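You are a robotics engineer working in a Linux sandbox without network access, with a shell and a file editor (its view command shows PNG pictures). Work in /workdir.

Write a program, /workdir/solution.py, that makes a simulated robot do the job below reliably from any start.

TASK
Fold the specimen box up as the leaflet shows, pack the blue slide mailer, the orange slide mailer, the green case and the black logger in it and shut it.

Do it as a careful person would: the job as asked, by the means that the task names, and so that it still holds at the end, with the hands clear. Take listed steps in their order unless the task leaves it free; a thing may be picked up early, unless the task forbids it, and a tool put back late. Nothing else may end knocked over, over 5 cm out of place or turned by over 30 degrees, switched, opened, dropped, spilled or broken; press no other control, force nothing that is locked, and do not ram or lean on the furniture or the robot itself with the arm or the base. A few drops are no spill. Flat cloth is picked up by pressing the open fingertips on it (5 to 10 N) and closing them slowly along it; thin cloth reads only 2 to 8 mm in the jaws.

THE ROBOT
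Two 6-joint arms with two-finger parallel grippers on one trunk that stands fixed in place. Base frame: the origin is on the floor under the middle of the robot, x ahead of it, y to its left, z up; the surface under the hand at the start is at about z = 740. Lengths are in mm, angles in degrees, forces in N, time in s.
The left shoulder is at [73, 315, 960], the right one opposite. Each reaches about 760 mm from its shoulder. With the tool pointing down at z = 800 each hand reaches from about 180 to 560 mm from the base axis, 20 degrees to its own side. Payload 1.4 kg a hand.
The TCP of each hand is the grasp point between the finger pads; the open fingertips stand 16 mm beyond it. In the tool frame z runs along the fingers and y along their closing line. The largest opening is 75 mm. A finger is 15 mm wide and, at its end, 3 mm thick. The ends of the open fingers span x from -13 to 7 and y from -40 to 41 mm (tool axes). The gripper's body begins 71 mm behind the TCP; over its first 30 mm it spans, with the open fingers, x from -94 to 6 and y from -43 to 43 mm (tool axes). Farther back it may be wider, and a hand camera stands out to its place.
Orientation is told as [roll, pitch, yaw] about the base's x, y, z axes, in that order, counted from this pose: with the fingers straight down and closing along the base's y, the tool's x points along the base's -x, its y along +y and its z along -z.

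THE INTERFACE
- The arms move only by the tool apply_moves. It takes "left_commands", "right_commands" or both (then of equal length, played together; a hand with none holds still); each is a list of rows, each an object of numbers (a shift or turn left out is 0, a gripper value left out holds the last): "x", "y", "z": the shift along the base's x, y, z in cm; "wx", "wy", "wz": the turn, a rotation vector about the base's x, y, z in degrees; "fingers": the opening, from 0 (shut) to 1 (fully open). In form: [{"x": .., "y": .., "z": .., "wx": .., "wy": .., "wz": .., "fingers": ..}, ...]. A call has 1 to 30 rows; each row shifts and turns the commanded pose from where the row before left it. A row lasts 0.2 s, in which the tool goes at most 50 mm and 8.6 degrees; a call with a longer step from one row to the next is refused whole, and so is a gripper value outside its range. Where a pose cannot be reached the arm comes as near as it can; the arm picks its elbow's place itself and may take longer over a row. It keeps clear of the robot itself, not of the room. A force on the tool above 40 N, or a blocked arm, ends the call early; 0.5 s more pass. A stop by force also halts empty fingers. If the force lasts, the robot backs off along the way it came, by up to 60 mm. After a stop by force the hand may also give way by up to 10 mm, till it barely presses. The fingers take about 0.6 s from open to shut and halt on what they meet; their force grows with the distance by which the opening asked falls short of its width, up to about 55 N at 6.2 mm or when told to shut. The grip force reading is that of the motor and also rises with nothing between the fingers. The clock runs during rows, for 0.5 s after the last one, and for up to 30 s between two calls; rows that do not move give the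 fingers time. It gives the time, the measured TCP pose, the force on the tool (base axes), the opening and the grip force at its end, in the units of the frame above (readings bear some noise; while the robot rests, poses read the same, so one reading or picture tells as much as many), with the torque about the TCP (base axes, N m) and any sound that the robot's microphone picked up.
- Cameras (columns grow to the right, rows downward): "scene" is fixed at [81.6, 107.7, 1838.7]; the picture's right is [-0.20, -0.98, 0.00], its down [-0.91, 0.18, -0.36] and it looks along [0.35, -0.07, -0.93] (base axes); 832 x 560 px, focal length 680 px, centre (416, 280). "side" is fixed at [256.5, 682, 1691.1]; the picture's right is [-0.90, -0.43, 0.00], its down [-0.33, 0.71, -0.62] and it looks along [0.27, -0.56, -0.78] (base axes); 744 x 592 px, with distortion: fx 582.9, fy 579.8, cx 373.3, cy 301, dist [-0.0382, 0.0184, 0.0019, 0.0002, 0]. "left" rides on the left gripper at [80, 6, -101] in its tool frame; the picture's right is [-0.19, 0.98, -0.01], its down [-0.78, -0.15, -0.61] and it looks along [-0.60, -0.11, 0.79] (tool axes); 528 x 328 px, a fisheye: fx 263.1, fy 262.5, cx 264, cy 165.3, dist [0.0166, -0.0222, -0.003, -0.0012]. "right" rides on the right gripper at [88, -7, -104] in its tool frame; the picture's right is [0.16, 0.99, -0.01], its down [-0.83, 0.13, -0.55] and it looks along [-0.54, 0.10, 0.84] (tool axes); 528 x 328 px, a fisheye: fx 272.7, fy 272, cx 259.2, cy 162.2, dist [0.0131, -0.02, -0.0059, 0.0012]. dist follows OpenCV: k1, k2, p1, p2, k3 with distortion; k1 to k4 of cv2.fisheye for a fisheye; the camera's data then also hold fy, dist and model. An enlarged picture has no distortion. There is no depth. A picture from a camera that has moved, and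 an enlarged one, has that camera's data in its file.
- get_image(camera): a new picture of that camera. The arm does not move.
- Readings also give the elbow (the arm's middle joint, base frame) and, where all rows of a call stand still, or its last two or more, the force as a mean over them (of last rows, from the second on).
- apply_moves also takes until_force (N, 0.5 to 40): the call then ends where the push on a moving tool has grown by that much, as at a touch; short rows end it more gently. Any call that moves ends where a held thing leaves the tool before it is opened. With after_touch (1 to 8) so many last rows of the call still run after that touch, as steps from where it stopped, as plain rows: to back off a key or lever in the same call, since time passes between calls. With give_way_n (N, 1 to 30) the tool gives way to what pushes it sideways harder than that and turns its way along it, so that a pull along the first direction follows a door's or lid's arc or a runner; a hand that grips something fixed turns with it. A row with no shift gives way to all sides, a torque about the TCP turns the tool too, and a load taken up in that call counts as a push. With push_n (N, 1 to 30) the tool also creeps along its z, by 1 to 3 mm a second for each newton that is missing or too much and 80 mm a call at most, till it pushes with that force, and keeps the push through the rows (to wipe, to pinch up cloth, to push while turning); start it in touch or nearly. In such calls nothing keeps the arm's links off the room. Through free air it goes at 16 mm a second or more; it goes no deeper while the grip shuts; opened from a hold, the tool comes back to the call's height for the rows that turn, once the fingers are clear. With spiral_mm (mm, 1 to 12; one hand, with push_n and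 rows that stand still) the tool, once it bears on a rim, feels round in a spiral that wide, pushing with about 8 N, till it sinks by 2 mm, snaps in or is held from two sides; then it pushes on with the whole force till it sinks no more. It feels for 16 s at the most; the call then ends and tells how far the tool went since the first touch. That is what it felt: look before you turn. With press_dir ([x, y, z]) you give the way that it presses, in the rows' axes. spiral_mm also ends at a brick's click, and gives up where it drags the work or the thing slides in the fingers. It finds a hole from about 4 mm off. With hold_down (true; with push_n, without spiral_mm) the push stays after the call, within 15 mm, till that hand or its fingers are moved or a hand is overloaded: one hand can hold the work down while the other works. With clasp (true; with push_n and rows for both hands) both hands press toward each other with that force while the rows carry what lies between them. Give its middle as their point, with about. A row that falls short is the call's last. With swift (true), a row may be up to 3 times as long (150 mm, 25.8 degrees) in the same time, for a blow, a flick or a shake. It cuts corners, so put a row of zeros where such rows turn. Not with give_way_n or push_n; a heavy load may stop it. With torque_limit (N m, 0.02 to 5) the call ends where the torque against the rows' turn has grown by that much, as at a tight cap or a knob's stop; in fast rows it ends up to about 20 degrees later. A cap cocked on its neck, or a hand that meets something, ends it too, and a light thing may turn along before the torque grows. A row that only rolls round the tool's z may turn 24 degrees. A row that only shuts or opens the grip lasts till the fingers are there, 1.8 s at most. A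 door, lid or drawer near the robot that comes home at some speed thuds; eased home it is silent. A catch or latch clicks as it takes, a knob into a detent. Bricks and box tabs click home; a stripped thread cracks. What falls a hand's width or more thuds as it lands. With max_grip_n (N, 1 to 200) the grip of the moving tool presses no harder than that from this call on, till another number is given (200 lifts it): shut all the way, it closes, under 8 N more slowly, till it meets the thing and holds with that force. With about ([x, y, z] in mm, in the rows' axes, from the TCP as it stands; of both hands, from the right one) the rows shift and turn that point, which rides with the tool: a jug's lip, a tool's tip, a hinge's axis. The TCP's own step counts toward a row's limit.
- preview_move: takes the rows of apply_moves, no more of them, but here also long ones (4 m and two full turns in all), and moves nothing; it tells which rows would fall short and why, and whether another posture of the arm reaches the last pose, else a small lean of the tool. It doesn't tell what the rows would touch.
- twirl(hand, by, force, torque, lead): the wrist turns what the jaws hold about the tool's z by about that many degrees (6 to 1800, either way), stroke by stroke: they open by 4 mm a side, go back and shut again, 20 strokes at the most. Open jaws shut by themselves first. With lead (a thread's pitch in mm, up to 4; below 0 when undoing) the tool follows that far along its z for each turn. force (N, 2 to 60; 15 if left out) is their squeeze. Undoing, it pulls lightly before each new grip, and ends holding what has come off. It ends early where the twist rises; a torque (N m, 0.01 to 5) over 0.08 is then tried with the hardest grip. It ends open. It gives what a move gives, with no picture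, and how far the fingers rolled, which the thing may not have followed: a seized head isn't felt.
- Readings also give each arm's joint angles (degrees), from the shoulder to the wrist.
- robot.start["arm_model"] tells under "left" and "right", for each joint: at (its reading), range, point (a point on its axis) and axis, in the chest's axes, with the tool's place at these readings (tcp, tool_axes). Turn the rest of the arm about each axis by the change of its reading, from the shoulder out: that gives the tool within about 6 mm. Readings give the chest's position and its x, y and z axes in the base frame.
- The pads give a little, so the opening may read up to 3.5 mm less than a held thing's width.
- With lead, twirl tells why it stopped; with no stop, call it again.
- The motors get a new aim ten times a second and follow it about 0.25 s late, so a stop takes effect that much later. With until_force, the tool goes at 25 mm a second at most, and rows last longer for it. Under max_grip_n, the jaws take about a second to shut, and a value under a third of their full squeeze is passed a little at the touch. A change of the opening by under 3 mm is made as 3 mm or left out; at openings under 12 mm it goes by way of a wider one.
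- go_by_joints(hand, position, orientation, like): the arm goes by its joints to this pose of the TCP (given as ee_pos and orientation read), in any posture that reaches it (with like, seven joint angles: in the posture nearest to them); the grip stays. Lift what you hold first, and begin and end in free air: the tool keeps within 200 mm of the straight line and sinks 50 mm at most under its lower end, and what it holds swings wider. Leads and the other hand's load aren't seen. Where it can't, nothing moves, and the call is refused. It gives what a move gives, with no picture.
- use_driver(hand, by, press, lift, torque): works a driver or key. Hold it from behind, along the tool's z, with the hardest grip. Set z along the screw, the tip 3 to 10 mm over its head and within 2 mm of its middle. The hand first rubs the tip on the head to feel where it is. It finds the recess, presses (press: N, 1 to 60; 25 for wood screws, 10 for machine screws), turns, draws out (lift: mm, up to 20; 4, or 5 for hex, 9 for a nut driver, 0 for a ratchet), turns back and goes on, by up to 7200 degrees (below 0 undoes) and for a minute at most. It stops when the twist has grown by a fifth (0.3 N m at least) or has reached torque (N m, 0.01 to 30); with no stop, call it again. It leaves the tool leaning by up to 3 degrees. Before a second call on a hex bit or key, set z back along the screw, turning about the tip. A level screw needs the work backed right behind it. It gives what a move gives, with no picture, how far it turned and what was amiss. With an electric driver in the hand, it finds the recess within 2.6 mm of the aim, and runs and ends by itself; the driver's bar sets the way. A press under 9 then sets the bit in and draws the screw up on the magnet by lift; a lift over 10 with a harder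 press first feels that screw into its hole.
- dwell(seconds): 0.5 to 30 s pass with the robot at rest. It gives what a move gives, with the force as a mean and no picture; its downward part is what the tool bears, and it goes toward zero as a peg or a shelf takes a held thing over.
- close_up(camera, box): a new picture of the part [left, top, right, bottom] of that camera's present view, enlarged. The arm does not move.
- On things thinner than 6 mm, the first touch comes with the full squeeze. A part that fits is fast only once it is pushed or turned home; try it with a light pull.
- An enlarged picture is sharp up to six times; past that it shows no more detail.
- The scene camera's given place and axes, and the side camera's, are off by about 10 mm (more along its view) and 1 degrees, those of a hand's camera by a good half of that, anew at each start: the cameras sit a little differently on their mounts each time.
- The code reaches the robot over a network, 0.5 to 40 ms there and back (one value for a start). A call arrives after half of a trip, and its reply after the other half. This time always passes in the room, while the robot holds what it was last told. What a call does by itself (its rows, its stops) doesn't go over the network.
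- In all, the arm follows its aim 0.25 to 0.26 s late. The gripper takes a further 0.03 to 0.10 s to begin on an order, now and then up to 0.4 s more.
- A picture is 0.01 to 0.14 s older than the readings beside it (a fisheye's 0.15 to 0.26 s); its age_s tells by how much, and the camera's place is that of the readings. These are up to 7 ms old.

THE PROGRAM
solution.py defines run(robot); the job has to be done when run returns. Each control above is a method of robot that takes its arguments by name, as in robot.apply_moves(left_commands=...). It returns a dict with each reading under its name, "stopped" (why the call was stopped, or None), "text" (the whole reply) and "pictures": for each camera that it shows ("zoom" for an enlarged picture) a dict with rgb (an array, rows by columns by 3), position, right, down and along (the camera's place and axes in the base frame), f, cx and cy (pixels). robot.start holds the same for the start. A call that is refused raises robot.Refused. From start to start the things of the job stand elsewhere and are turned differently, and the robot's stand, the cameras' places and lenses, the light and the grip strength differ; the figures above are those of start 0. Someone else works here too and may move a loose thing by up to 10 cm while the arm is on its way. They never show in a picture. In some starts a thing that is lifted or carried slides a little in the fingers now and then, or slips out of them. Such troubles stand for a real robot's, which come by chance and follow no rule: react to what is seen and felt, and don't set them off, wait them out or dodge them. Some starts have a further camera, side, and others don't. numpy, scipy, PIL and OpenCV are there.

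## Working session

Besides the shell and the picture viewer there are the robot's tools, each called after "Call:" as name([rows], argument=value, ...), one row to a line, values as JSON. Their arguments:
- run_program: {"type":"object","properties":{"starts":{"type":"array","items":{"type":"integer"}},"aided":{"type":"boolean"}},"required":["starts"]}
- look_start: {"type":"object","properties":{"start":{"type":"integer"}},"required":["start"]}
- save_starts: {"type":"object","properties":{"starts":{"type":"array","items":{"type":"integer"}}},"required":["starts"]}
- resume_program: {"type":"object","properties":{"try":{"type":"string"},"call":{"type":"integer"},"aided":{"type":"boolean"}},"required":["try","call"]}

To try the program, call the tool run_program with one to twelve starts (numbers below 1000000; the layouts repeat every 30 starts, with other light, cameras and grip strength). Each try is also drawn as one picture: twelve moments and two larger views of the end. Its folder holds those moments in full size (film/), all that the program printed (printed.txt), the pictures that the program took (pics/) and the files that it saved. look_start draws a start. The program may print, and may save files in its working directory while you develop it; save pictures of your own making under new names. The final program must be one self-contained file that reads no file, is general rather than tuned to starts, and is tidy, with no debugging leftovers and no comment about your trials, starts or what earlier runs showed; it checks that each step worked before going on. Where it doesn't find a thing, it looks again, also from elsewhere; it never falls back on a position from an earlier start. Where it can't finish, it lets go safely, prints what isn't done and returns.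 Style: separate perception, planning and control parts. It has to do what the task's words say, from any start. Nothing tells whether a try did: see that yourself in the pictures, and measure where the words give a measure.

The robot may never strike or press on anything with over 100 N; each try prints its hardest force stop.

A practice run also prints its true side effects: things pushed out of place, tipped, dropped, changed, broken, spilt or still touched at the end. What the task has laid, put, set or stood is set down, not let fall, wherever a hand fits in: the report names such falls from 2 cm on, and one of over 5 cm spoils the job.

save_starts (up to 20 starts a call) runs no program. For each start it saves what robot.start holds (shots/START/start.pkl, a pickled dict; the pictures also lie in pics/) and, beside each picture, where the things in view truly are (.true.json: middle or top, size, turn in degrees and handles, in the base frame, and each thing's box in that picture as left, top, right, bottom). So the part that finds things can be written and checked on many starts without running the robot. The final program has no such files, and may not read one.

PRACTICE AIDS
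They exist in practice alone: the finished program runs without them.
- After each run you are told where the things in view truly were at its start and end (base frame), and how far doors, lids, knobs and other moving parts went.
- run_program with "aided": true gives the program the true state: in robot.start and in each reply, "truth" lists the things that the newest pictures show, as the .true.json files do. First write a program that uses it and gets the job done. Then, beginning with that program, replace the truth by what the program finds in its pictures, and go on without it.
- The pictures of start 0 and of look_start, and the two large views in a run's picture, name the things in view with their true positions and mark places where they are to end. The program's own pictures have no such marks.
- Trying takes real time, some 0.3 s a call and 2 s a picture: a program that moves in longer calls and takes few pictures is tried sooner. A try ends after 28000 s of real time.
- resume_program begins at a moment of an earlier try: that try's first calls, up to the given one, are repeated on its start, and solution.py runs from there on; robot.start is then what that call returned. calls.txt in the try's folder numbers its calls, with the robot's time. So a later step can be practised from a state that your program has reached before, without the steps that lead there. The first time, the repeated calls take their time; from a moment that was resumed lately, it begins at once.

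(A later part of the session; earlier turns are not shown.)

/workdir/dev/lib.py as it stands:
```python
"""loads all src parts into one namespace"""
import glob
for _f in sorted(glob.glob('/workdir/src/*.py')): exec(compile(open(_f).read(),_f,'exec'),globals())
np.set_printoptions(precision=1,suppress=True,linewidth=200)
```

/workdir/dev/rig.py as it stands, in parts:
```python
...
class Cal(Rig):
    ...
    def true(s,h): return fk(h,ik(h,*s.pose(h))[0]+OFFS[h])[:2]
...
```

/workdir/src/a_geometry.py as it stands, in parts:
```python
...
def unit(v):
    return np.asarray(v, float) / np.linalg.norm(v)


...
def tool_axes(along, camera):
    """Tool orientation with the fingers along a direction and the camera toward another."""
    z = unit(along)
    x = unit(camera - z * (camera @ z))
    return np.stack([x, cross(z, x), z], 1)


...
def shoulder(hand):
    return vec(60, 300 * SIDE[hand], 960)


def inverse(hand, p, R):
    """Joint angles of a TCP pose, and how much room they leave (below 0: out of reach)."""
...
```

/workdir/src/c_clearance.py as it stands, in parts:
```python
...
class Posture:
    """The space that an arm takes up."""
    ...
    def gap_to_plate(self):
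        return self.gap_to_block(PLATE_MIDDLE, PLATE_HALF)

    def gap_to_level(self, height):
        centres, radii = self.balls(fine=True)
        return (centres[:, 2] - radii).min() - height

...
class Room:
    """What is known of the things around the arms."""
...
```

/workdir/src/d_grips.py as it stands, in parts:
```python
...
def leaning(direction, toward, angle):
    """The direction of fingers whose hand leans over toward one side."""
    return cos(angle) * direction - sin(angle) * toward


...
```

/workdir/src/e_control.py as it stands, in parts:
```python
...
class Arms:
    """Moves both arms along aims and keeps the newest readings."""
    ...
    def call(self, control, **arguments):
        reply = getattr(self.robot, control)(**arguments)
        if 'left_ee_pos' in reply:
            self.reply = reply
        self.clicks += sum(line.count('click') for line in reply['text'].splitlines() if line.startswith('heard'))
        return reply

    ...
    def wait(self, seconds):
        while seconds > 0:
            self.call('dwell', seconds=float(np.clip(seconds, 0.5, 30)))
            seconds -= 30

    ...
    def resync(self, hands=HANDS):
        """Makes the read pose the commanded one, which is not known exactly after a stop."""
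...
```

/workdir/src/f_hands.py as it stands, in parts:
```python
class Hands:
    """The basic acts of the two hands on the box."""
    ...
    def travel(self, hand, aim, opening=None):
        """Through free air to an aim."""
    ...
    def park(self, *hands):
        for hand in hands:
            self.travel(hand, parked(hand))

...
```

View /workdir/pics/m.png

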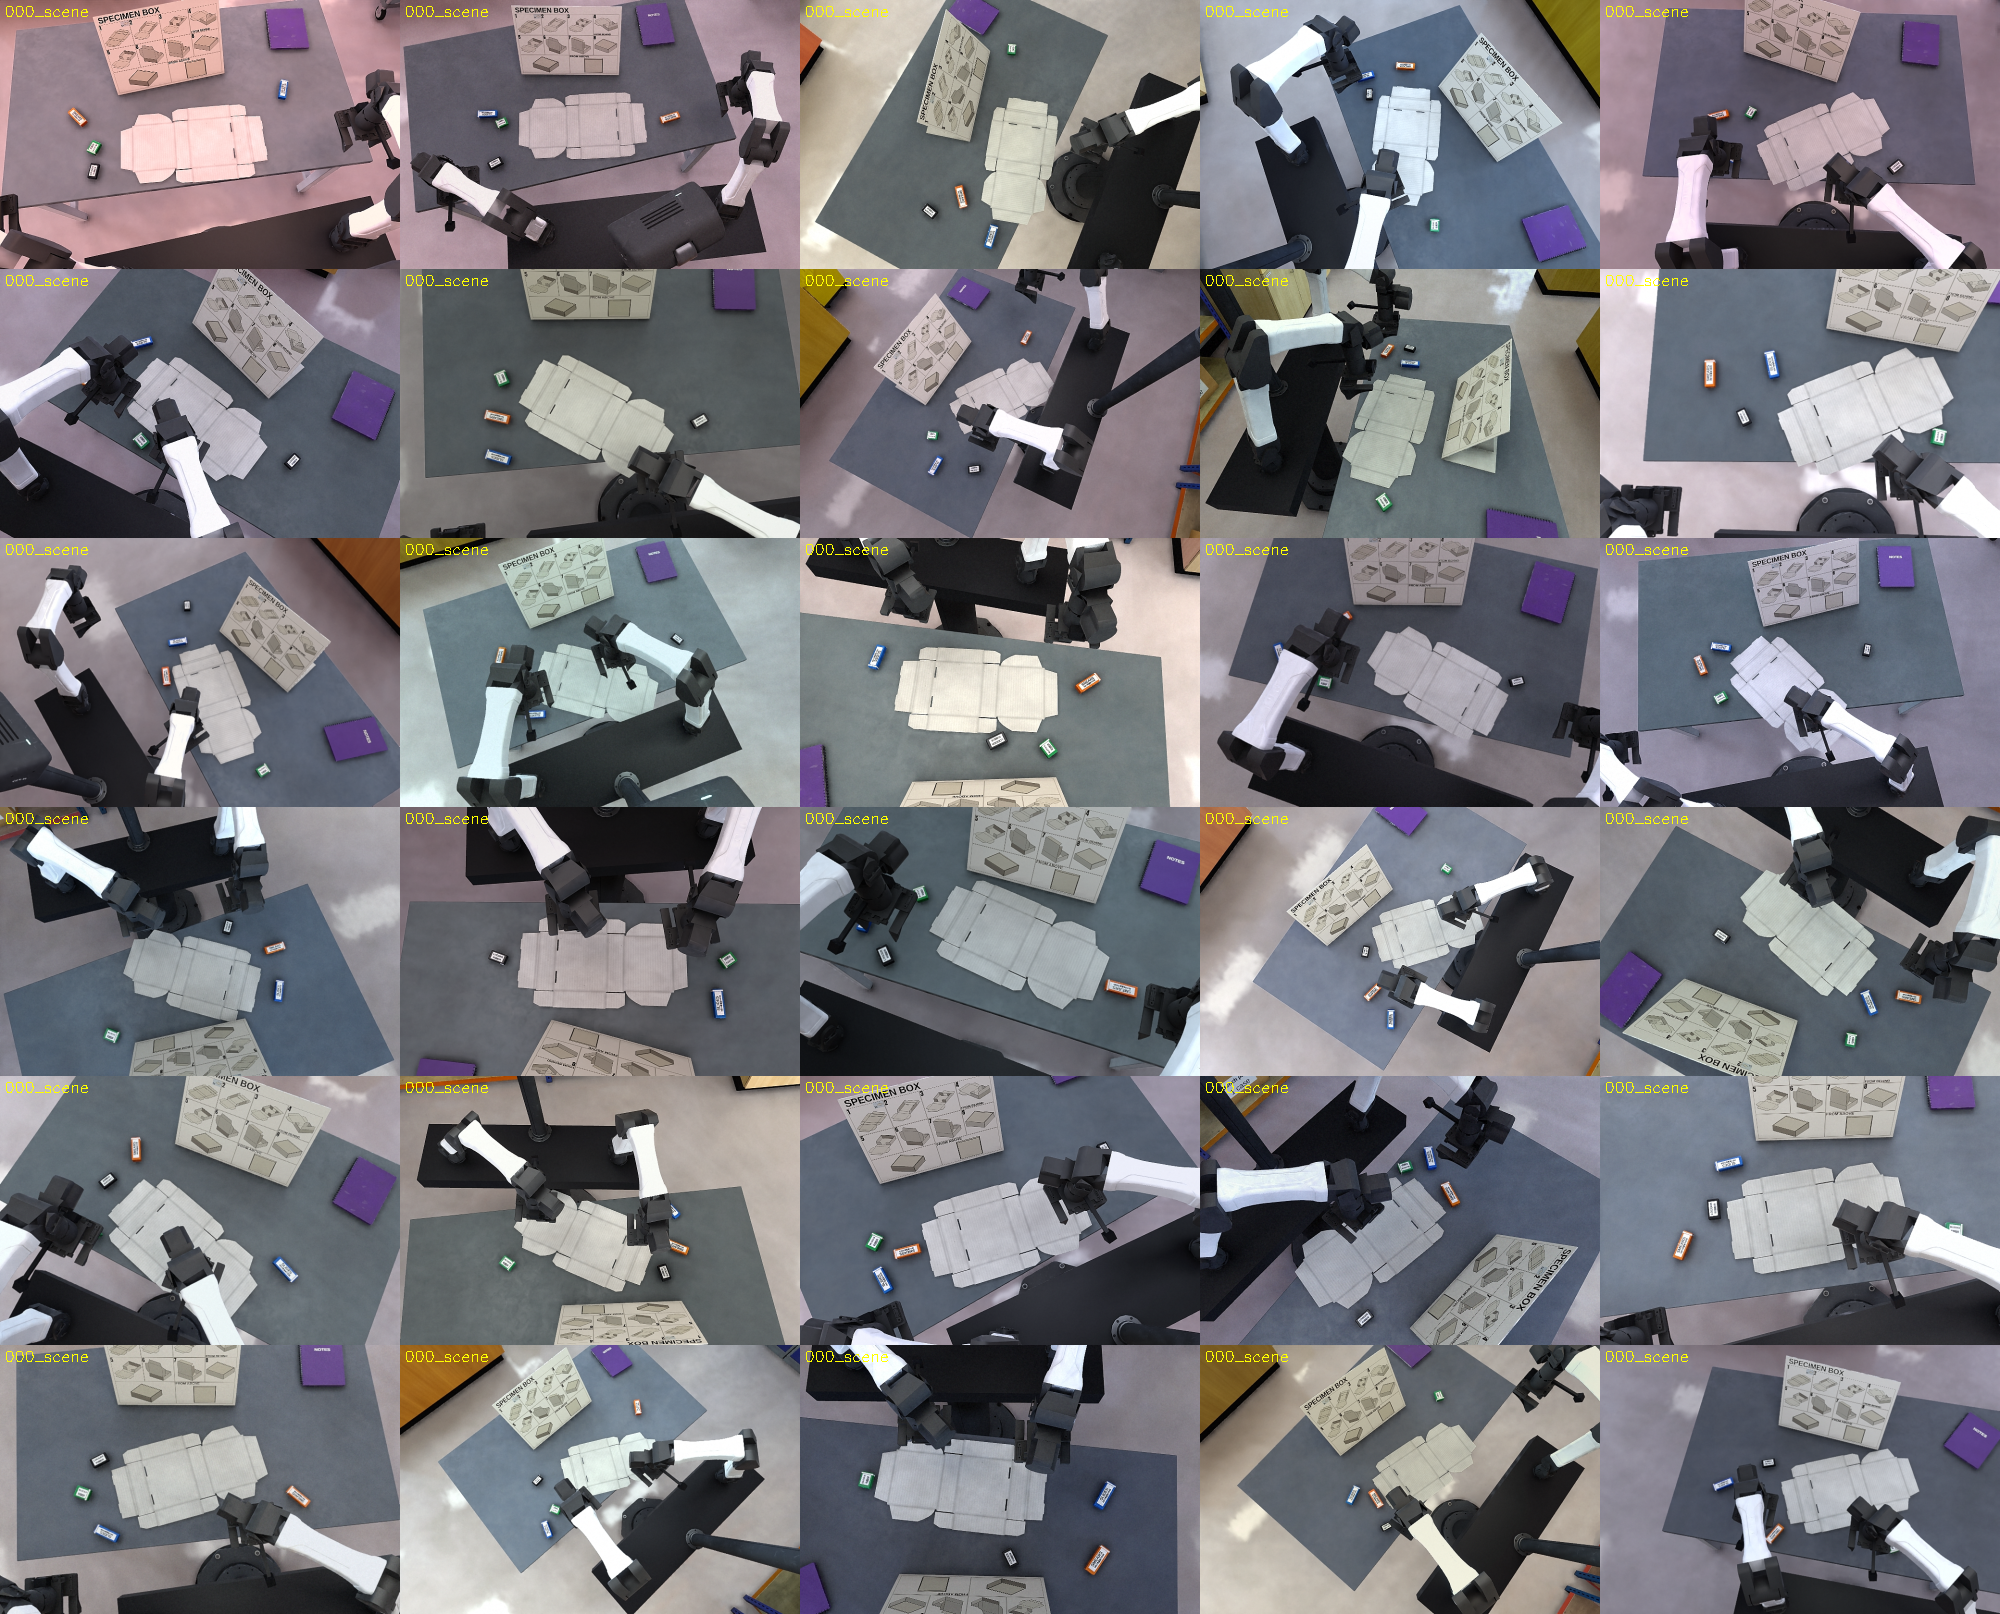

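```bash
cd /workdir; cat > dev/collect.py <<'E'
from lib import *
import pickle, sys, time
def look_poses(hand,T,table):
    inward=unit((shoulder(hand)-T)*vec(1,1,0)); s=SIDE[hand]; out=[]
    for la,lean,ca,h,pull in [(0,5,0,170,60),(0,15,45,60,0),(0,25,90,80,0),(0,50,95,150,0),(-70,35,20,70,40),(-60,30,-70,70,40),(0,25,-80,70,0),(0,50,-95,150,0),(60,50,-50,130,60),(60,25,-40,60,100),(70,40,0,70,0),(50,25,50,60,120)]:
        R=tool_axes(leaning(-W,rot(-s*la*W)@inward,lean),rot(-s*ca*W)@inward); ax=R@vec(-.57,0,.82)
        for k in range(5):
            tip=T+(pull+25*k)*inward-min(h/max(-ax[2],.1),130)*ax; tip[2]=table+h; tip[0]=min(tip[0],470)
            a=Aim.of(tip,R); q,r=inverse(hand,a.p,a.R); P=Posture(hand,q,75)
            if r>10 and P.gap_to_plate()>30 and P.gap_to_level(table)>45: out.append(a); break
    return out
def run(robot):
    t0=time.time()
    arms=Arms(robot); room=Room(); room.table=750; hands=Hands(arms,room); arms.resync()
    log=[]
    def pic(cam,**k):
        r=arms.call('close_up' if k else 'get_image',camera=cam,**k); log.append(dict(cam=cam,zoom=k,reply=r,last=arms.reply,lead={h:arms.arm[h].lead.copy() for h in HANDS})); return r
    hands.park(*HANDS)
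    r=pic('scene'); b=[t for t in r['truth'] if t['name']=='specimen box'][0]; T=vec(*b['centre']); M=T+rot(b['yaw']*W)@V*68
    c=r['pictures']['scene']; d=M-c['position']; z=d@c['along']; u,v=c['f']*(d@c['right'])/z+c['cx'],c['f']*(d@c['down'])/z+c['cy']; a=310*c['f']/z; H,Wd=c['rgb'].shape[:2]
    pic('scene',box=[int(x) for x in(max(0,u-a),max(0,v-a),min(Wd,u+a),min(H,v+a))])
    for h in HANDS:
        for a in look_poses(h,(T+M)/2,T[2]):
            try: hands.travel(h,a,75)
            except Trouble as e: print(e); continue
            arms.wait(.5); pic(h)
        hands.park(h)
    pickle.dump(log,open('log.pkl','wb')); print('real',t0,time.time()-t0,len(log),list(log[0]['reply'].keys()))
if __name__=='__main__':
    import json
    for s in range(30):
        b=json.load(open(f'/workdir/shots/{s}/pics/000_scene.true.json'))['things'][0]; T=vec(*b['centre'])
        st=pickle.load(open(f'/workdir/shots/{s}/start.pkl','rb'))
        print(s,[len(look_poses(h,T,T[2])) for h in HANDS],st['chest position'],st['left_ee_pos'],st['right_ee_pos'],st['pictures']['scene']['position'])
E
python3 dev/collect.py; cat > solution.py <<'E'
import sys; sys.path.insert(0,'/workdir/dev')
from collect import run
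E
```

```text
0 [9, 10] [0.0, 0.1, 959.9] [255.5, 596.1, 951.0] [299.1, -402.9, 949.3] [  81.6  107.7 1838.7]
1 [10, 10] [-0.2, 0.0, 960.1] [177.4, 529.1, 989.9] [397.7, -401.1, 941.8] [ -47.4  131.9 2162.4]
2 [10, 10] [0.0, 0.1, 960.0] [275.9, 578.7, 944.9] [269.2, -47.6, 944.6] [ 530.2  197.7 1875.9]
3 [10, 6] [-0.1, 0.0, 960.1] [297.4, 458.4, 984.8] [271.1, 39.1, 944.8] [ 333.   -16.9 1755.6]
4 [10, 9] [0.0, -0.1, 960.2] [320.5, 353.7, 947.4] [266.2, -33.6, 948.2] [ 269.1  117.8 1804.8]
5 [10, 10] [-0.0, 0.2, 959.9] [340.5, 202.0, 949.0] [269.9, -39.0, 950.0] [ 194.  -143.9 1817.1]
6 [10, 6] [0.0, 0.0, 960.1] [157.9, 545.6, 977.7] [269.2, 44.2, 942.8] [ 391.6  195.1 1838.3]
7 [8, 9] [0.1, -0.1, 960.0] [287.9, 305.6, 947.2] [399.1, -387.4, 941.6] [ 228.7  405.1 1795. ]
8 [8, 9] [0.0, 0.2, 960.0] [314.6, 237.4, 955.3] [266.6, -57.7, 955.0] [ 472.7 -601.2 1588.7]
9 [10, 10] [0.1, -0.1, 959.9] [197.5, 523.6, 978.6] [273.7, -15.8, 942.9] [ 328.7  197.9 1810.5]
10 [10, 10] [0.1, -0.0, 960.1] [199.2, 520.7, 1024.1] [272.8, -30.7, 946.1] [ 195.7 -297.2 2093.8]
11 [8, 8] [-0.1, 0.1, 960.2] [279.9, 182.2, 1023.8] [322.3, -92.0, 950.6] [ 108.8   32.4 1811.8]
12 [10, 9] [0.2, 0.1, 959.9] [312.7, 427.6, 1013.4] [272.2, 19.9, 945.7] [ 748.5  332.5 1712.9]
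13 [9, 9] [0.0, 0.1, 960.1] [329.0, 263.5, 1019.4] [378.3, -445.7, 942.0] [ 275.6   35.5 1864.8]
14 [10, 10] [-0.0, -0.1, 960.0] [286.4, 567.7, 943.8] [269.7, -51.1, 977.6] [ 161.6   50.2 2173.5]
15 [10, 10] [0.0, 0.2, 959.9] [286.1, 271.0, 983.4] [270.2, -44.6, 954.6] [ 589.1   78.6 1803.8]
16 [9, 8] [-0.2, 0.0, 960.0] [364.3, 151.8, 948.9] [311.9, -118.1, 949.2] [ 631.9  -80.7 1755.4]
17 [10, 10] [-0.0, 0.0, 960.0] [313.7, 242.2, 999.1] [296.5, -406.5, 985.6] [ 111.4 -134.  1764.1]
18 [8, 9] [0.1, 0.0, 960.1] [320.6, 343.5, 1025.0] [274.1, -10.8, 947.3] [ 410.2  312.2 2157.9]
19 [5, 9] [0.1, -0.1, 960.0] [301.8, 413.3, 993.7] [270.4, 39.0, 956.0] [ 558.9  166.6 1798.4]
20 [8, 9] [-0.1, -0.1, 959.9] [244.3, 310.1, 986.8] [272.3, 12.6, 948.4] [ 306.1   -4.3 1772.3]
21 [4, 7] [-0.1, 0.1, 959.9] [347.1, 381.5, 946.9] [268.5, 42.9, 948.6] [ 749.9  234.1 2059.6]
22 [4, 7] [0.1, -0.0, 960.1] [157.3, 539.5, 1012.6] [272.8, 11.1, 955.4] [ 180.6  290.8 1838.4]
23 [4, 6] [0.0, -0.0, 960.1] [367.2, 375.9, 941.6] [270.1, 31.9, 941.6] [ 564.2 -106.1 1713.5]
24 [10, 9] [0.2, 0.0, 959.9] [185.8, 530.2, 988.3] [272.6, 17.1, 953.3] [ 251.8  184.6 1831.9]
25 [10, 6] [0.1, 0.0, 960.0] [156.9, 549.6, 983.0] [270.1, 36.8, 945.2] [ 311.3  173.4 1814.3]
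26 [10, 10] [0.1, 0.0, 960.0] [342.3, 275.1, 986.5] [270.5, -31.7, 958.3] [ 292.6  232.4 1831.7]
27 [8, 9] [-0.1, -0.0, 960.1] [326.5, 224.3, 976.9] [270.1, -44.1, 945.6] [ 613.5  122.7 1791.8]
28 [10, 10] [0.1, 0.2, 959.9] [336.4, 208.7, 941.1] [279.7, -433.4, 1002.0] [ 395.   247.5 1795.8]
29 [10, 9] [0.0, -0.1, 959.9] [283.9, 411.1, 961.8] [268.8, 51.1, 961.0] [  72.9  219.5 2133.6]
```

```bash
cd /workdir; sed -i 's/for k in range(5):/for k in (0,1,-1,2,-2,3,-3,4,-4,-5,-6,-7):/' dev/collect.py; python3 dev/collect.py | cut -c1-12 | tr '\n' ' '
```

```text
0 [10, 10] [ 1 [10, 10] [ 2 [10, 10] [ 3 [10, 6] [- 4 [10, 10] [ 5 [10, 10] [ 6 [10, 6] [0 7 [10, 9] [0 8 [10, 10] [ 9 [10, 10] [ 10 [10, 10]  11 [10, 9] [ 12 [10, 9] [ 13 [9, 10] [ 14 [10, 10]  15 [10, 10]  16 [9, 10] [ 17 [10, 10]  18 [10, 9] [ 19 [10, 9] [ 20 [10, 9] [ 21 [10, 7] [ 22 [10, 7] [ 23 [10, 8] [ 24 [10, 9] [ 25 [10, 6] [ 26 [10, 10]  27 [10, 9] [ 28 [10, 10]  29 [10, 9] [ 
```

Call:
run_program(starts=[0,1,2,3,5,7,8,12,13,18,21,23], aided=true)

```text
start 0: the program ran to its end; ended at 99 s after 68 calls; force stops 0; side effects: none; picture: runs/044_start0/film.png
truly, at the start (base frame, mm): specimen box middle [473.0, -13.0, 741.0], turned -7.0 degrees; blue slide mailer middle [622.0, -324.0, 748.0], turned -24.0 degrees; specimen box inside top [473.0, -11.0, 743.0], turned -7.0 degrees; orange slide mailer middle [668.0, 454.0, 748.0], turned -146.0 degrees; green case middle [535.0, 404.0, 749.0], turned 144.0 degrees; black logger middle [449.0, 414.0, 748.0], turned -19.0 degrees; specimen box inner wall middle [453.0, -176.0, 741.0], turned to -0.0 degrees (shut 90.0, open 0.0); specimen box wall top middle [456.0, -148.0, 741.0], turned to -0.0 degrees (shut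 90.0, open 0.0); specimen box left front ear middle [344.0, -105.0, 741.0], turned to -0.0 degrees (shut 90.0, open 0.0); specimen box front wall middle [460.0, -119.0, 741.0], turned to -0.0 degrees (shut 90.0, open 0.0); specimen box right front ear middle [576.0, -133.0, 741.0], turned to -0.0 degrees (shut 90.0, open 0.0)
truly, at the end (base frame, mm): specimen box middle [473.0, -13.0, 741.0], turned -7.0 degrees; blue slide mailer middle [622.0, -324.0, 748.0], turned -24.0 degrees; specimen box inside top [473.0, -11.0, 743.0], turned -7.0 degrees; orange slide mailer middle [668.0, 454.0, 748.0], turned -146.0 degrees; green case middle [535.0, 404.0, 749.0], turned 144.0 degrees; black logger middle [449.0, 414.0, 748.0], turned -19.0 degrees; specimen box left lid wing middle [392.0, 211.0, 741.0], turned to 0.0 degrees (shut 90.0, open 0.0); specimen box lid flap middle [509.0, 292.0, 741.0], turned to 0.0 degrees (shut 90.0, open 0.0); specimen box inner wall middle [453.0, -176.0, 741.0], turned to -0.0 degrees (shut 90.0, open 0.0); specimen box left front ear middle [344.0, -105.0, 741.0], turned to -0.0 degrees (shut 90.0, open 0.0); specimen box lid middle [498.0, 195.0, 741.0], turned to 0.0 degrees (shut 90.0, open 0.0); specimen box left back ear middle [369.0, 107.0, 741.0], turned to 0.0 degrees (shut 90.0, open 0.0); specimen box wall top middle [456.0, -148.0, 741.0], turned to -0.0 degrees (shut 90.0, open 0.0); specimen box front wall middle [460.0, -119.0, 741.0], turned to -0.0 degrees (shut 90.0, open 0.0); specimen box back wall middle [485.0, 94.0, 741.0], turned to -0.0 degrees (shut 90.0, open 0.0); specimen box right lid wing middle [604.0, 186.0, 741.0], turned to 0.0 degrees (shut 90.0, open 0.0)
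truly, parts that move: specimen box inner wall turns from 90 (shut) to 0 (open) degrees: -0 at the start, -0 to -0 on the way, -0 at the end; specimen box wall top turns from 90 (shut) to 0 (open) degrees: -0 at the start, -0 to -0 on the way, -0 at the end; specimen box left front ear turns from 90 (shut) to 0 (open) degrees: -0 at the start, -0 to -0 on the way, -0 at the end; specimen box front wall turns from 90 (shut) to 0 (open) degrees: -0 at the start, -0 to -0 on the way, -0 at the end; specimen box right front ear turns from 90 (shut) to 0 (open) degrees: -0 at the start, -0 to -0 on the way, -0 at the end; specimen box left lid wing turns from 90 (shut) to 0 (open) degrees: 0 at the start, 0 to 0 on the way, 0 at the end; specimen box lid flap turns from 90 (shut) to 0 (open) degrees: 0 at the start, 0 to 0 on the way, 0 at the end; specimen box lid turns from 90 (shut) to 0 (open) degrees: 0 at the start, 0 to 0 on the way, 0 at the end
real 1799052523.5018635 75.91119694709778 22 ['stopped', 'text', 'taken', 'truth', 'pictures']

start 1: the program ran to its end; ended at 104 s after 69 calls; force stops 0; side effects: none; picture: runs/044_start1/film.png
truly, at the start (base frame, mm): specimen box middle [484.0, 71.0, 736.0], turned -3.0 degrees; blue slide mailer middle [579.0, 525.0, 743.0], turned 86.0 degrees; specimen box inside top [484.0, 73.0, 737.0], turned -3.0 degrees; orange slide mailer middle [480.0, -222.0, 743.0], turned 102.0 degrees; green case middle [533.0, 467.0, 743.0], turned 109.0 degrees; black logger middle [365.0, 497.0, 743.0], turned 113.0 degrees; specimen box inner wall middle [474.0, -93.0, 736.0], turned to -0.0 degrees (shut 90.0, open 0.0); specimen box wall top middle [476.0, -64.0, 736.0], turned to -0.0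 degrees (shut 90.0, open 0.0); specimen box left lid wing middle [390.0, 290.0, 736.0], turned to 0.0 degrees (shut 90.0, open 0.0); specimen box left front ear middle [361.0, -29.0, 736.0], turned to -0.0 degrees (shut 90.0, open 0.0); specimen box front wall middle [478.0, -36.0, 736.0], turned to -0.0 degrees (shut 90.0, open 0.0); specimen box lid flap middle [502.0, 378.0, 736.0], turned to 0.0 degrees (shut 90.0, open 0.0)
truly, at the end (base frame, mm): specimen box middle [484.0, 71.0, 736.0], turned -3.0 degrees; blue slide mailer middle [579.0, 525.0, 743.0], turned 86.0 degrees; specimen box inside top [484.0, 73.0, 737.0], turned -3.0 degrees; orange slide mailer middle [480.0, -222.0, 743.0], turned 102.0 degrees; green case middle [533.0, 467.0, 743.0], turned 109.0 degrees; black logger middle [365.0, 497.0, 743.0], turned 113.0 degrees; specimen box left lid wing middle [390.0, 290.0, 736.0], turned to 0.0 degrees (shut 90.0, open 0.0); specimen box lid flap middle [502.0, 378.0, 736.0], turned to 0.0 degrees (shut 90.0, open 0.0); specimen box left back ear middle [373.0, 185.0, 736.0], turned to 0.0 degrees (shut 90.0, open 0.0); specimen box lid middle [496.0, 280.0, 736.0], turned to 0.0 degrees (shut 90.0, open 0.0); specimen box back wall middle [490.0, 179.0, 736.0], turned to -0.0 degrees (shut 90.0, open 0.0); specimen box left side middle [367.0, 78.0, 736.0], turned to 0.0 degrees (shut 90.0, open 0.0); specimen box right lid wing middle [603.0, 277.0, 736.0], turned to 0.0 degrees (shut 90.0, open 0.0); specimen box inner wall middle [474.0, -93.0, 736.0], turned to -0.0 degrees (shut 90.0, open 0.0); specimen box left front ear middle [361.0, -29.0, 736.0], turned to -0.0 degrees (shut 90.0, open 0.0); specimen box wall top middle [476.0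, -64.0, 736.0], turned to -0.0 degrees (shut 90.0, open 0.0)
truly, parts that move: specimen box inner wall turns from 90 (shut) to 0 (open) degrees: -0 at the start, -0 to -0 on the way, -0 at the end; specimen box wall top turns from 90 (shut) to 0 (open) degrees: -0 at the start, -0 to -0 on the way, -0 at the end; specimen box left lid wing turns from 90 (shut) to 0 (open) degrees: 0 at the start, 0 to 0 on the way, 0 at the end; specimen box left front ear turns from 90 (shut) to 0 (open) degrees: -0 at the start, -0 to -0 on the way, -0 at the end; specimen box front wall turns from 90 (shut) to 0 (open) degrees: -0 at the start, -0 to -0 on the way, -0 at the end; specimen box lid flap turns from 90 (shut) to 0 (open) degrees: 0 at the start, 0 to 0 on the way, 0 at the end; specimen box left back ear turns from 90 (shut) to 0 (open) degrees: 0 at the start, 0 to 0 on the way, 0 at the end; specimen box lid turns from 90 (shut) to 0 (open) degrees: 0 at the start, 0 to 0 on the way, 0 at the end
real 1799052500.350183 82.37624049186707 22 ['stopped', 'text', 'taken', 'truth', 'pictures']

start 2: the program ran to its end; ended at 98 s after 68 calls; force stops 0; side effects: none; picture: runs/044_start2/film.png
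truly, at the start (base frame, mm): specimen box middle [507.0, 16.0, 734.0], turned 15.0 degrees; blue slide mailer middle [467.0, 414.0, 742.0], turned -83.0 degrees; specimen box inside top [506.0, 17.0, 735.0], turned 15.0 degrees; orange slide mailer middle [644.0, 323.0, 742.0], turned 130.0 degrees; green case middle [719.0, -351.0, 741.0], turned -70.0 degrees; black logger middle [735.0, 429.0, 740.0], turned -14.0 degrees; specimen box left side middle [394.0, -15.0, 734.0], turned to -0.0 degrees (shut 90.0, open 0.0); specimen box left back ear middle [366.0, 88.0, 734.0], turned to 0.0 degrees (shut 90.0, open 0.0); specimen box left front ear middle [422.0, -119.0, 734.0], turned to -0.0 degrees (shut 90.0, open 0.0); specimen box left lid wing middle [348.0, 193.0, 734.0], turned to 0.0 degrees (shut 90.0, open 0.0); specimen box back wall middle [479.0, 119.0, 734.0], turned to -0.0 degrees (shut 90.0, open 0.0); specimen box front wall middle [535.0, -88.0, 734.0], turned to -0.0 degrees (shut 90.0, open 0.0); specimen box wall top middle [543.0, -116.0, 734.0], turned to -0.0 degrees (shut 90.0, open 0.0); specimen box lid flap middle [426.0, 312.0, 734.0], turned to 0.0 degrees (shut 90.0, open 0.0); specimen box inner wall middle [550.0, -143.0, 734.0], turned to -0.0 degrees (shut 90.0, open 0.0); specimen box lid middle [452.0, 218.0, 734.0], turned to -0.0 degrees (shut 90.0, open 0.0)
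truly, at the end (base frame, mm): specimen box middle [507.0, 16.0, 734.0], turned 15.0 degrees; blue slide mailer middle [467.0, 414.0, 742.0], turned -83.0 degrees; specimen box inside top [506.0, 17.0, 735.0], turned 15.0 degrees; orange slide mailer middle [644.0, 323.0, 742.0], turned 130.0 degrees; green case middle [719.0, -351.0, 741.0], turned -70.0 degrees; black logger middle [735.0, 429.0, 740.0], turned -14.0 degrees; specimen box lid flap middle [426.0, 312.0, 734.0], turned to 0.0 degrees (shut 90.0, open 0.0); specimen box left lid wing middle [348.0, 193.0, 734.0], turned to 0.0 degrees (shut 90.0, open 0.0); specimen box lid middle [452.0, 218.0, 734.0], turned to -0.0 degrees (shut 90.0, open 0.0); specimen box right lid wing middle [554.0, 249.0, 734.0], turned to 0.0 degrees (shut 90.0, open 0.0); specimen box left back ear middle [366.0, 88.0, 734.0], turned to 0.0 degrees (shut 90.0, open 0.0); specimen box left front ear middle [422.0, -119.0, 734.0], turned to -0.0 degrees (shut 90.0, open 0.0); specimen box back wall middle [479.0, 119.0, 734.0], turned to -0.0 degrees (shut 90.0, open 0.0); specimen box inner wall middle [550.0, -143.0, 734.0], turned to -0.0 degrees (shut 90.0, open 0.0); specimen box wall top middle [543.0, -116.0, 734.0], turned to -0.0 degrees (shut 90.0, open 0.0)
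truly, parts that move: specimen box left side turns from 90 (shut) to 0 (open) degrees: -0 at the start, -0 to -0 on the way, -0 at the end; specimen box left back ear turns from 90 (shut) to 0 (open) degrees: 0 at the start, 0 to 0 on the way, 0 at the end; specimen box left front ear turns from 90 (shut) to 0 (open) degrees: -0 at the start, -0 to -0 on the way, -0 at the end; specimen box left lid wing turns from 90 (shut) to 0 (open) degrees: 0 at the start, 0 to 0 on the way, 0 at the end; specimen box back wall turns from 90 (shut) to 0 (open) degrees: -0 at the start, -0 to -0 on the way, -0 at the end; specimen box front wall turns from 90 (shut) to 0 (open) degrees: -0 at the start, -0 to -0 on the way, -0 at the end; specimen box wall top turns from 90 (shut) to 0 (open) degrees: -0 at the start, -0 to -0 on the way, -0 at the end; specimen box lid flap turns from 90 (shut) to 0 (open) degrees: 0 at the start, 0 to 0 on the way, 0 at the end
real 1799052537.9951255 71.76226282119751 22 ['stopped', 'text', 'taken', 'truth', 'pictures']

start 3: the program ran to its end; ended at 99 s after 66 calls; force stops 0; side effects: none; picture: runs/044_start3/film.png
truly, at the start (base frame, mm): specimen box middle [494.0, 267.0, 735.0], turned 148.0 degrees; blue slide mailer middle [421.0, 572.0, 742.0], turned 172.0 degrees; specimen box inside top [494.0, 265.0, 736.0], turned 148.0 degrees; orange slide mailer middle [615.0, 538.0, 742.0], turned 150.0 degrees; green case middle [413.0, -144.0, 743.0], turned 61.0 degrees; black logger middle [406.0, 480.0, 741.0], turned -114.0 degrees; specimen box lid flap middle [334.0, 5.0, 735.0], turned to 0.0 degrees (shut 90.0, open 0.0); specimen box right lid wing middle [292.0, 141.0, 735.0], turned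 to 0.0 degrees (shut 90.0, open 0.0); specimen box lid middle [385.0, 88.0, 735.0], turned to 0.0 degrees (shut 90.0, open 0.0); specimen box left lid wing middle [474.0, 30.0, 735.0], turned to 0.0 degrees (shut 90.0, open 0.0); specimen box right back ear middle [339.0, 237.0, 735.0], turned to 0.0 degrees (shut 90.0, open 0.0); specimen box right front ear middle [451.0, 420.0, 735.0], turned to -0.0 degrees (shut 90.0, open 0.0); specimen box right side middle [395.0, 328.0, 735.0], turned to 0.0 degrees (shut 90.0, open 0.0); specimen box back wall middle [438.0, 175.0, 735.0], turned to -0.0 degrees (shut 90.0, open 0.0); specimen box left back ear middle [538.0, 115.0, 735.0], turned to 0.0 degrees (shut 90.0, open 0.0); specimen box front wall middle [551.0, 358.0, 735.0], turned to -0.0 degrees (shut 90.0, open 0.0)
truly, at the end (base frame, mm): specimen box middle [494.0, 267.0, 735.0], turned 148.0 degrees; blue slide mailer middle [421.0, 572.0, 742.0], turned 172.0 degrees; specimen box inside top [494.0, 265.0, 736.0], turned 148.0 degrees; orange slide mailer middle [615.0, 538.0, 742.0], turned 150.0 degrees; green case middle [413.0, -144.0, 743.0], turned 61.0 degrees; black logger middle [406.0, 480.0, 741.0], turned -114.0 degrees; specimen box right side middle [395.0, 328.0, 735.0], turned to 0.0 degrees (shut 90.0, open 0.0); specimen box right back ear middle [339.0, 237.0, 735.0], turned to 0.0 degrees (shut 90.0, open 0.0); specimen box right front ear middle [451.0, 420.0, 735.0], turned to -0.0 degrees (shut 90.0, open 0.0); specimen box right lid wing middle [292.0, 141.0, 735.0], turned to 0.0 degrees (shut 90.0, open 0.0); specimen box back wall middle [438.0, 175.0, 735.0], turned to -0.0 degrees (shut 90.0, open 0.0); specimen box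 front wall middle [551.0, 358.0, 735.0], turned to -0.0 degrees (shut 90.0, open 0.0); specimen box wall top middle [566.0, 383.0, 735.0], turned to -0.0 degrees (shut 90.0, open 0.0); specimen box inner wall middle [580.0, 407.0, 735.0], turned to -0.0 degrees (shut 90.0, open 0.0); specimen box lid middle [385.0, 88.0, 735.0], turned to 0.0 degrees (shut 90.0, open 0.0); specimen box left side middle [594.0, 205.0, 735.0], turned to 0.0 degrees (shut 90.0, open 0.0)
truly, parts that move: specimen box lid flap turns from 90 (shut) to 0 (open) degrees: 0 at the start, 0 to 0 on the way, 0 at the end; specimen box right lid wing turns from 90 (shut) to 0 (open) degrees: 0 at the start, 0 to 0 on the way, 0 at the end; specimen box lid turns from 90 (shut) to 0 (open) degrees: 0 at the start, 0 to 0 on the way, 0 at the end; specimen box left lid wing turns from 90 (shut) to 0 (open) degrees: 0 at the start, 0 to 0 on the way, 0 at the end; specimen box right back ear turns from 90 (shut) to 0 (open) degrees: 0 at the start, 0 to 0 on the way, 0 at the end; specimen box right front ear turns from 90 (shut) to 0 (open) degrees: -0 at the start, -0 to -0 on the way, -0 at the end; specimen box right side turns from 90 (shut) to 0 (open) degrees: 0 at the start, 0 to 0 on the way, 0 at the end; specimen box back wall turns from 90 (shut) to 0 (open) degrees: -0 at the start, -0 to -0 on the way, -0 at the end
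real 1799052500.641178 78.60548448562622 21 ['stopped', 'text', 'taken', 'truth', 'pictures']

start 5: the program ran to its end; ended at 98 s after 68 calls; force stops 0; side effects: none; picture: runs/044_start5/film.png
truly, at the start (base frame, mm): specimen box middle [503.0, 63.0, 739.0], turned 167.0 degrees; blue slide mailer middle [657.0, 305.0, 746.0], turned 134.0 degrees; specimen box inside top [503.0, 61.0, 740.0], turned 167.0 degrees; orange slide mailer middle [435.0, 378.0, 746.0], turned -79.0 degrees; green case middle [325.0, 123.0, 746.0], turned 68.0 degrees; black logger middle [485.0, -366.0, 746.0], turned -21.0 degrees; specimen box right front ear middle [414.0, 194.0, 739.0], turned to -0.0 degrees (shut 90.0, open 0.0); specimen box right back ear middle [364.0, -14.0, 739.0], turned to 0.0 degrees (shut 90.0, open 0.0); specimen box right lid wing middle [350.0, -119.0, 739.0], turned to 0.0 degrees (shut 90.0, open 0.0); specimen box right side middle [389.0, 90.0, 739.0], turned to 0.0 degrees (shut 90.0, open 0.0); specimen box front wall middle [528.0, 167.0, 739.0], turned to -0.0 degrees (shut 90.0, open 0.0); specimen box wall top middle [535.0, 195.0, 739.0], turned to -0.0 degrees (shut 90.0, open 0.0); specimen box inner wall middle [541.0, 223.0, 739.0], turned to -0.0 degrees (shut 90.0, open 0.0); specimen box back wall middle [478.0, -42.0, 739.0], turned to -0.0 degrees (shut 90.0, open 0.0); specimen box lid middle [454.0, -141.0, 739.0], turned to 0.0 degrees (shut 90.0, open 0.0); specimen box lid flap middle [432.0, -236.0, 739.0], turned to 0.0 degrees (shut 90.0, open 0.0)
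truly, at the end (base frame, mm): specimen box middle [503.0, 63.0, 739.0], turned 167.0 degrees; blue slide mailer middle [657.0, 305.0, 746.0], turned 134.0 degrees; specimen box inside top [503.0, 61.0, 740.0], turned 167.0 degrees; orange slide mailer middle [435.0, 378.0, 746.0], turned -79.0 degrees; green case middle [325.0, 123.0, 746.0], turned 68.0 degrees; black logger middle [485.0, -366.0, 746.0], turned -21.0 degrees; specimen box lid flap middle [432.0, -236.0, 739.0], turned to 0.0 degrees (shut 90.0, open 0.0); specimen box right front ear middle [414.0, 194.0, 739.0], turned to -0.0 degrees (shut 90.0, open 0.0); specimen box right lid wing middle [350.0, -119.0, 739.0], turned to 0.0 degrees (shut 90.0, open 0.0); specimen box lid middle [454.0, -141.0, 739.0], turned to 0.0 degrees (shut 90.0, open 0.0); specimen box inner wall middle [541.0, 223.0, 739.0], turned to -0.0 degrees (shut 90.0, open 0.0); specimen box right side middle [389.0, 90.0, 739.0], turned to 0.0 degrees (shut 90.0, open 0.0); specimen box wall top middle [535.0, 195.0, 739.0], turned to -0.0 degrees (shut 90.0, open 0.0); specimen box front wall middle [528.0, 167.0, 739.0], turned to -0.0 degrees (shut 90.0, open 0.0); specimen box left lid wing middle [557.0, -169.0, 739.0], turned to 0.0 degrees (shut 90.0, open 0.0); specimen box right back ear middle [364.0, -14.0, 739.0], turned to 0.0 degrees (shut 90.0, open 0.0)
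truly, parts that move: specimen box right front ear turns from 90 (shut) to 0 (open) degrees: -0 at the start, -0 to -0 on the way, -0 at the end; specimen box right back ear turns from 90 (shut) to 0 (open) degrees: 0 at the start, 0 to 0 on the way, 0 at the end; specimen box right lid wing turns from 90 (shut) to 0 (open) degrees: 0 at the start, 0 to 0 on the way, 0 at the end; specimen box right side turns from 90 (shut) to 0 (open) degrees: 0 at the start, 0 to 0 on the way, 0 at the end; specimen box front wall turns from 90 (shut) to 0 (open) degrees: -0 at the start, -0 to -0 on the way, -0 at the end; specimen box wall top turns from 90 (shut) to 0 (open) degrees: -0 at the start, -0 to -0 on the way, -0 at the end; specimen box inner wall turns from 90 (shut) to 0 (open) degrees: -0 at the start, -0 to -0 on the way, -0 at the end; specimen box back wall turns from 90 (shut) to 0 (open) degrees: -0 at the start, -0 to -0 on the way, -0 at the end
real 1799052467.3565295 75.26321697235107 22 ['stopped', 'text', 'taken', 'truth', 'pictures']

start 7: the program ran to its end; ended at 103 s after 66 calls; force stops 0; side effects: none; picture: runs/044_start7/film.png
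truly, at the start (base frame, mm): specimen box middle [412.0, 131.0, 737.0], turned 143.0 degrees; blue slide mailer middle [508.0, 516.0, 744.0], turned 87.0 degrees; specimen box inside top [411.0, 130.0, 738.0], turned 143.0 degrees; orange slide mailer middle [390.0, -275.0, 744.0], turned 88.0 degrees; green case middle [589.0, 402.0, 745.0], turned 19.0 degrees; black logger middle [341.0, 456.0, 744.0], turned 32.0 degrees; specimen box right front ear middle [383.0, 287.0, 737.0], turned to -0.0 degrees (shut 90.0, open 0.0); specimen box right side middle [318.0, 202.0, 737.0], turned to 0.0 degrees (shut 90.0, open 0.0); specimen box right back ear middle [254.0, 116.0, 737.0], turned to 0.0 degrees (shut 90.0, open 0.0); specimen box front wall middle [476.0, 217.0, 737.0], turned to -0.0 degrees (shut 90.0, open 0.0); specimen box wall top middle [494.0, 240.0, 737.0], turned to -0.0 degrees (shut 90.0, open 0.0); specimen box inner wall middle [511.0, 262.0, 737.0], turned to -0.0 degrees (shut 90.0, open 0.0); specimen box back wall middle [347.0, 45.0, 737.0], turned to -0.0 degrees (shut 90.0, open 0.0); specimen box left lid wing middle [368.0, -103.0, 737.0], turned to 0.0 degrees (shut 90.0, open 0.0); specimen box right lid wing middle [198.0, 26.0, 737.0], turned to 0.0 degrees (shut 90.0, open 0.0); specimen box lid flap middle [227.0, -114.0, 737.0], turned to 0.0 degrees (shut 90.0, open 0.0)
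truly, at the end (base frame, mm): specimen box middle [412.0, 131.0, 737.0], turned 143.0 degrees; blue slide mailer middle [508.0, 516.0, 744.0], turned 87.0 degrees; specimen box inside top [411.0, 130.0, 738.0], turned 143.0 degrees; orange slide mailer middle [390.0, -275.0, 744.0], turned 88.0 degrees; green case middle [589.0, 402.0, 745.0], turned 19.0 degrees; black logger middle [341.0, 456.0, 744.0], turned 32.0 degrees; specimen box right front ear middle [383.0, 287.0, 737.0], turned to -0.0 degrees (shut 90.0, open 0.0); specimen box right side middle [318.0, 202.0, 737.0], turned to 0.0 degrees (shut 90.0, open 0.0); specimen box wall top middle [494.0, 240.0, 737.0], turned to -0.0 degrees (shut 90.0, open 0.0); specimen box front wall middle [476.0, 217.0, 737.0], turned to -0.0 degrees (shut 90.0, open 0.0); specimen box inner wall middle [511.0, 262.0, 737.0], turned to -0.0 degrees (shut 90.0, open 0.0); specimen box lid flap middle [227.0, -114.0, 737.0], turned to 0.0 degrees (shut 90.0, open 0.0); specimen box right back ear middle [254.0, 116.0, 737.0], turned to 0.0 degrees (shut 90.0, open 0.0); specimen box left lid wing middle [368.0, -103.0, 737.0], turned to 0.0 degrees (shut 90.0, open 0.0); specimen box lid middle [285.0, -36.0, 737.0], turned to -0.0 degrees (shut 90.0, open 0.0); specimen box back wall middle [347.0, 45.0, 737.0], turned to -0.0 degrees (shut 90.0, open 0.0)
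truly, parts that move: specimen box right front ear turns from 90 (shut) to 0 (open) degrees: -0 at the start, -0 to -0 on the way, -0 at the end; specimen box right side turns from 90 (shut) to 0 (open) degrees: 0 at the start, 0 to 0 on the way, 0 at the end; specimen box right back ear turns from 90 (shut) to 0 (open) degrees: 0 at the start, 0 to 0 on the way, 0 at the end; specimen box front wall turns from 90 (shut) to 0 (open) degrees: -0 at the start, -0 to -0 on the way, -0 at the end; specimen box wall top turns from 90 (shut) to 0 (open) degrees: -0 at the start, -0 to -0 on the way, -0 at the end; specimen box inner wall turns from 90 (shut) to 0 (open) degrees: -0 at the start, -0 to -0 on the way, -0 at the end; specimen box back wall turns from 90 (shut) to 0 (open) degrees: -0 at the start, -0 to -0 on the way, -0 at the end; specimen box left lid wing turns from 90 (shut) to 0 (open) degrees: 0 at the start, 0 to 0 on the way, 0 at the end
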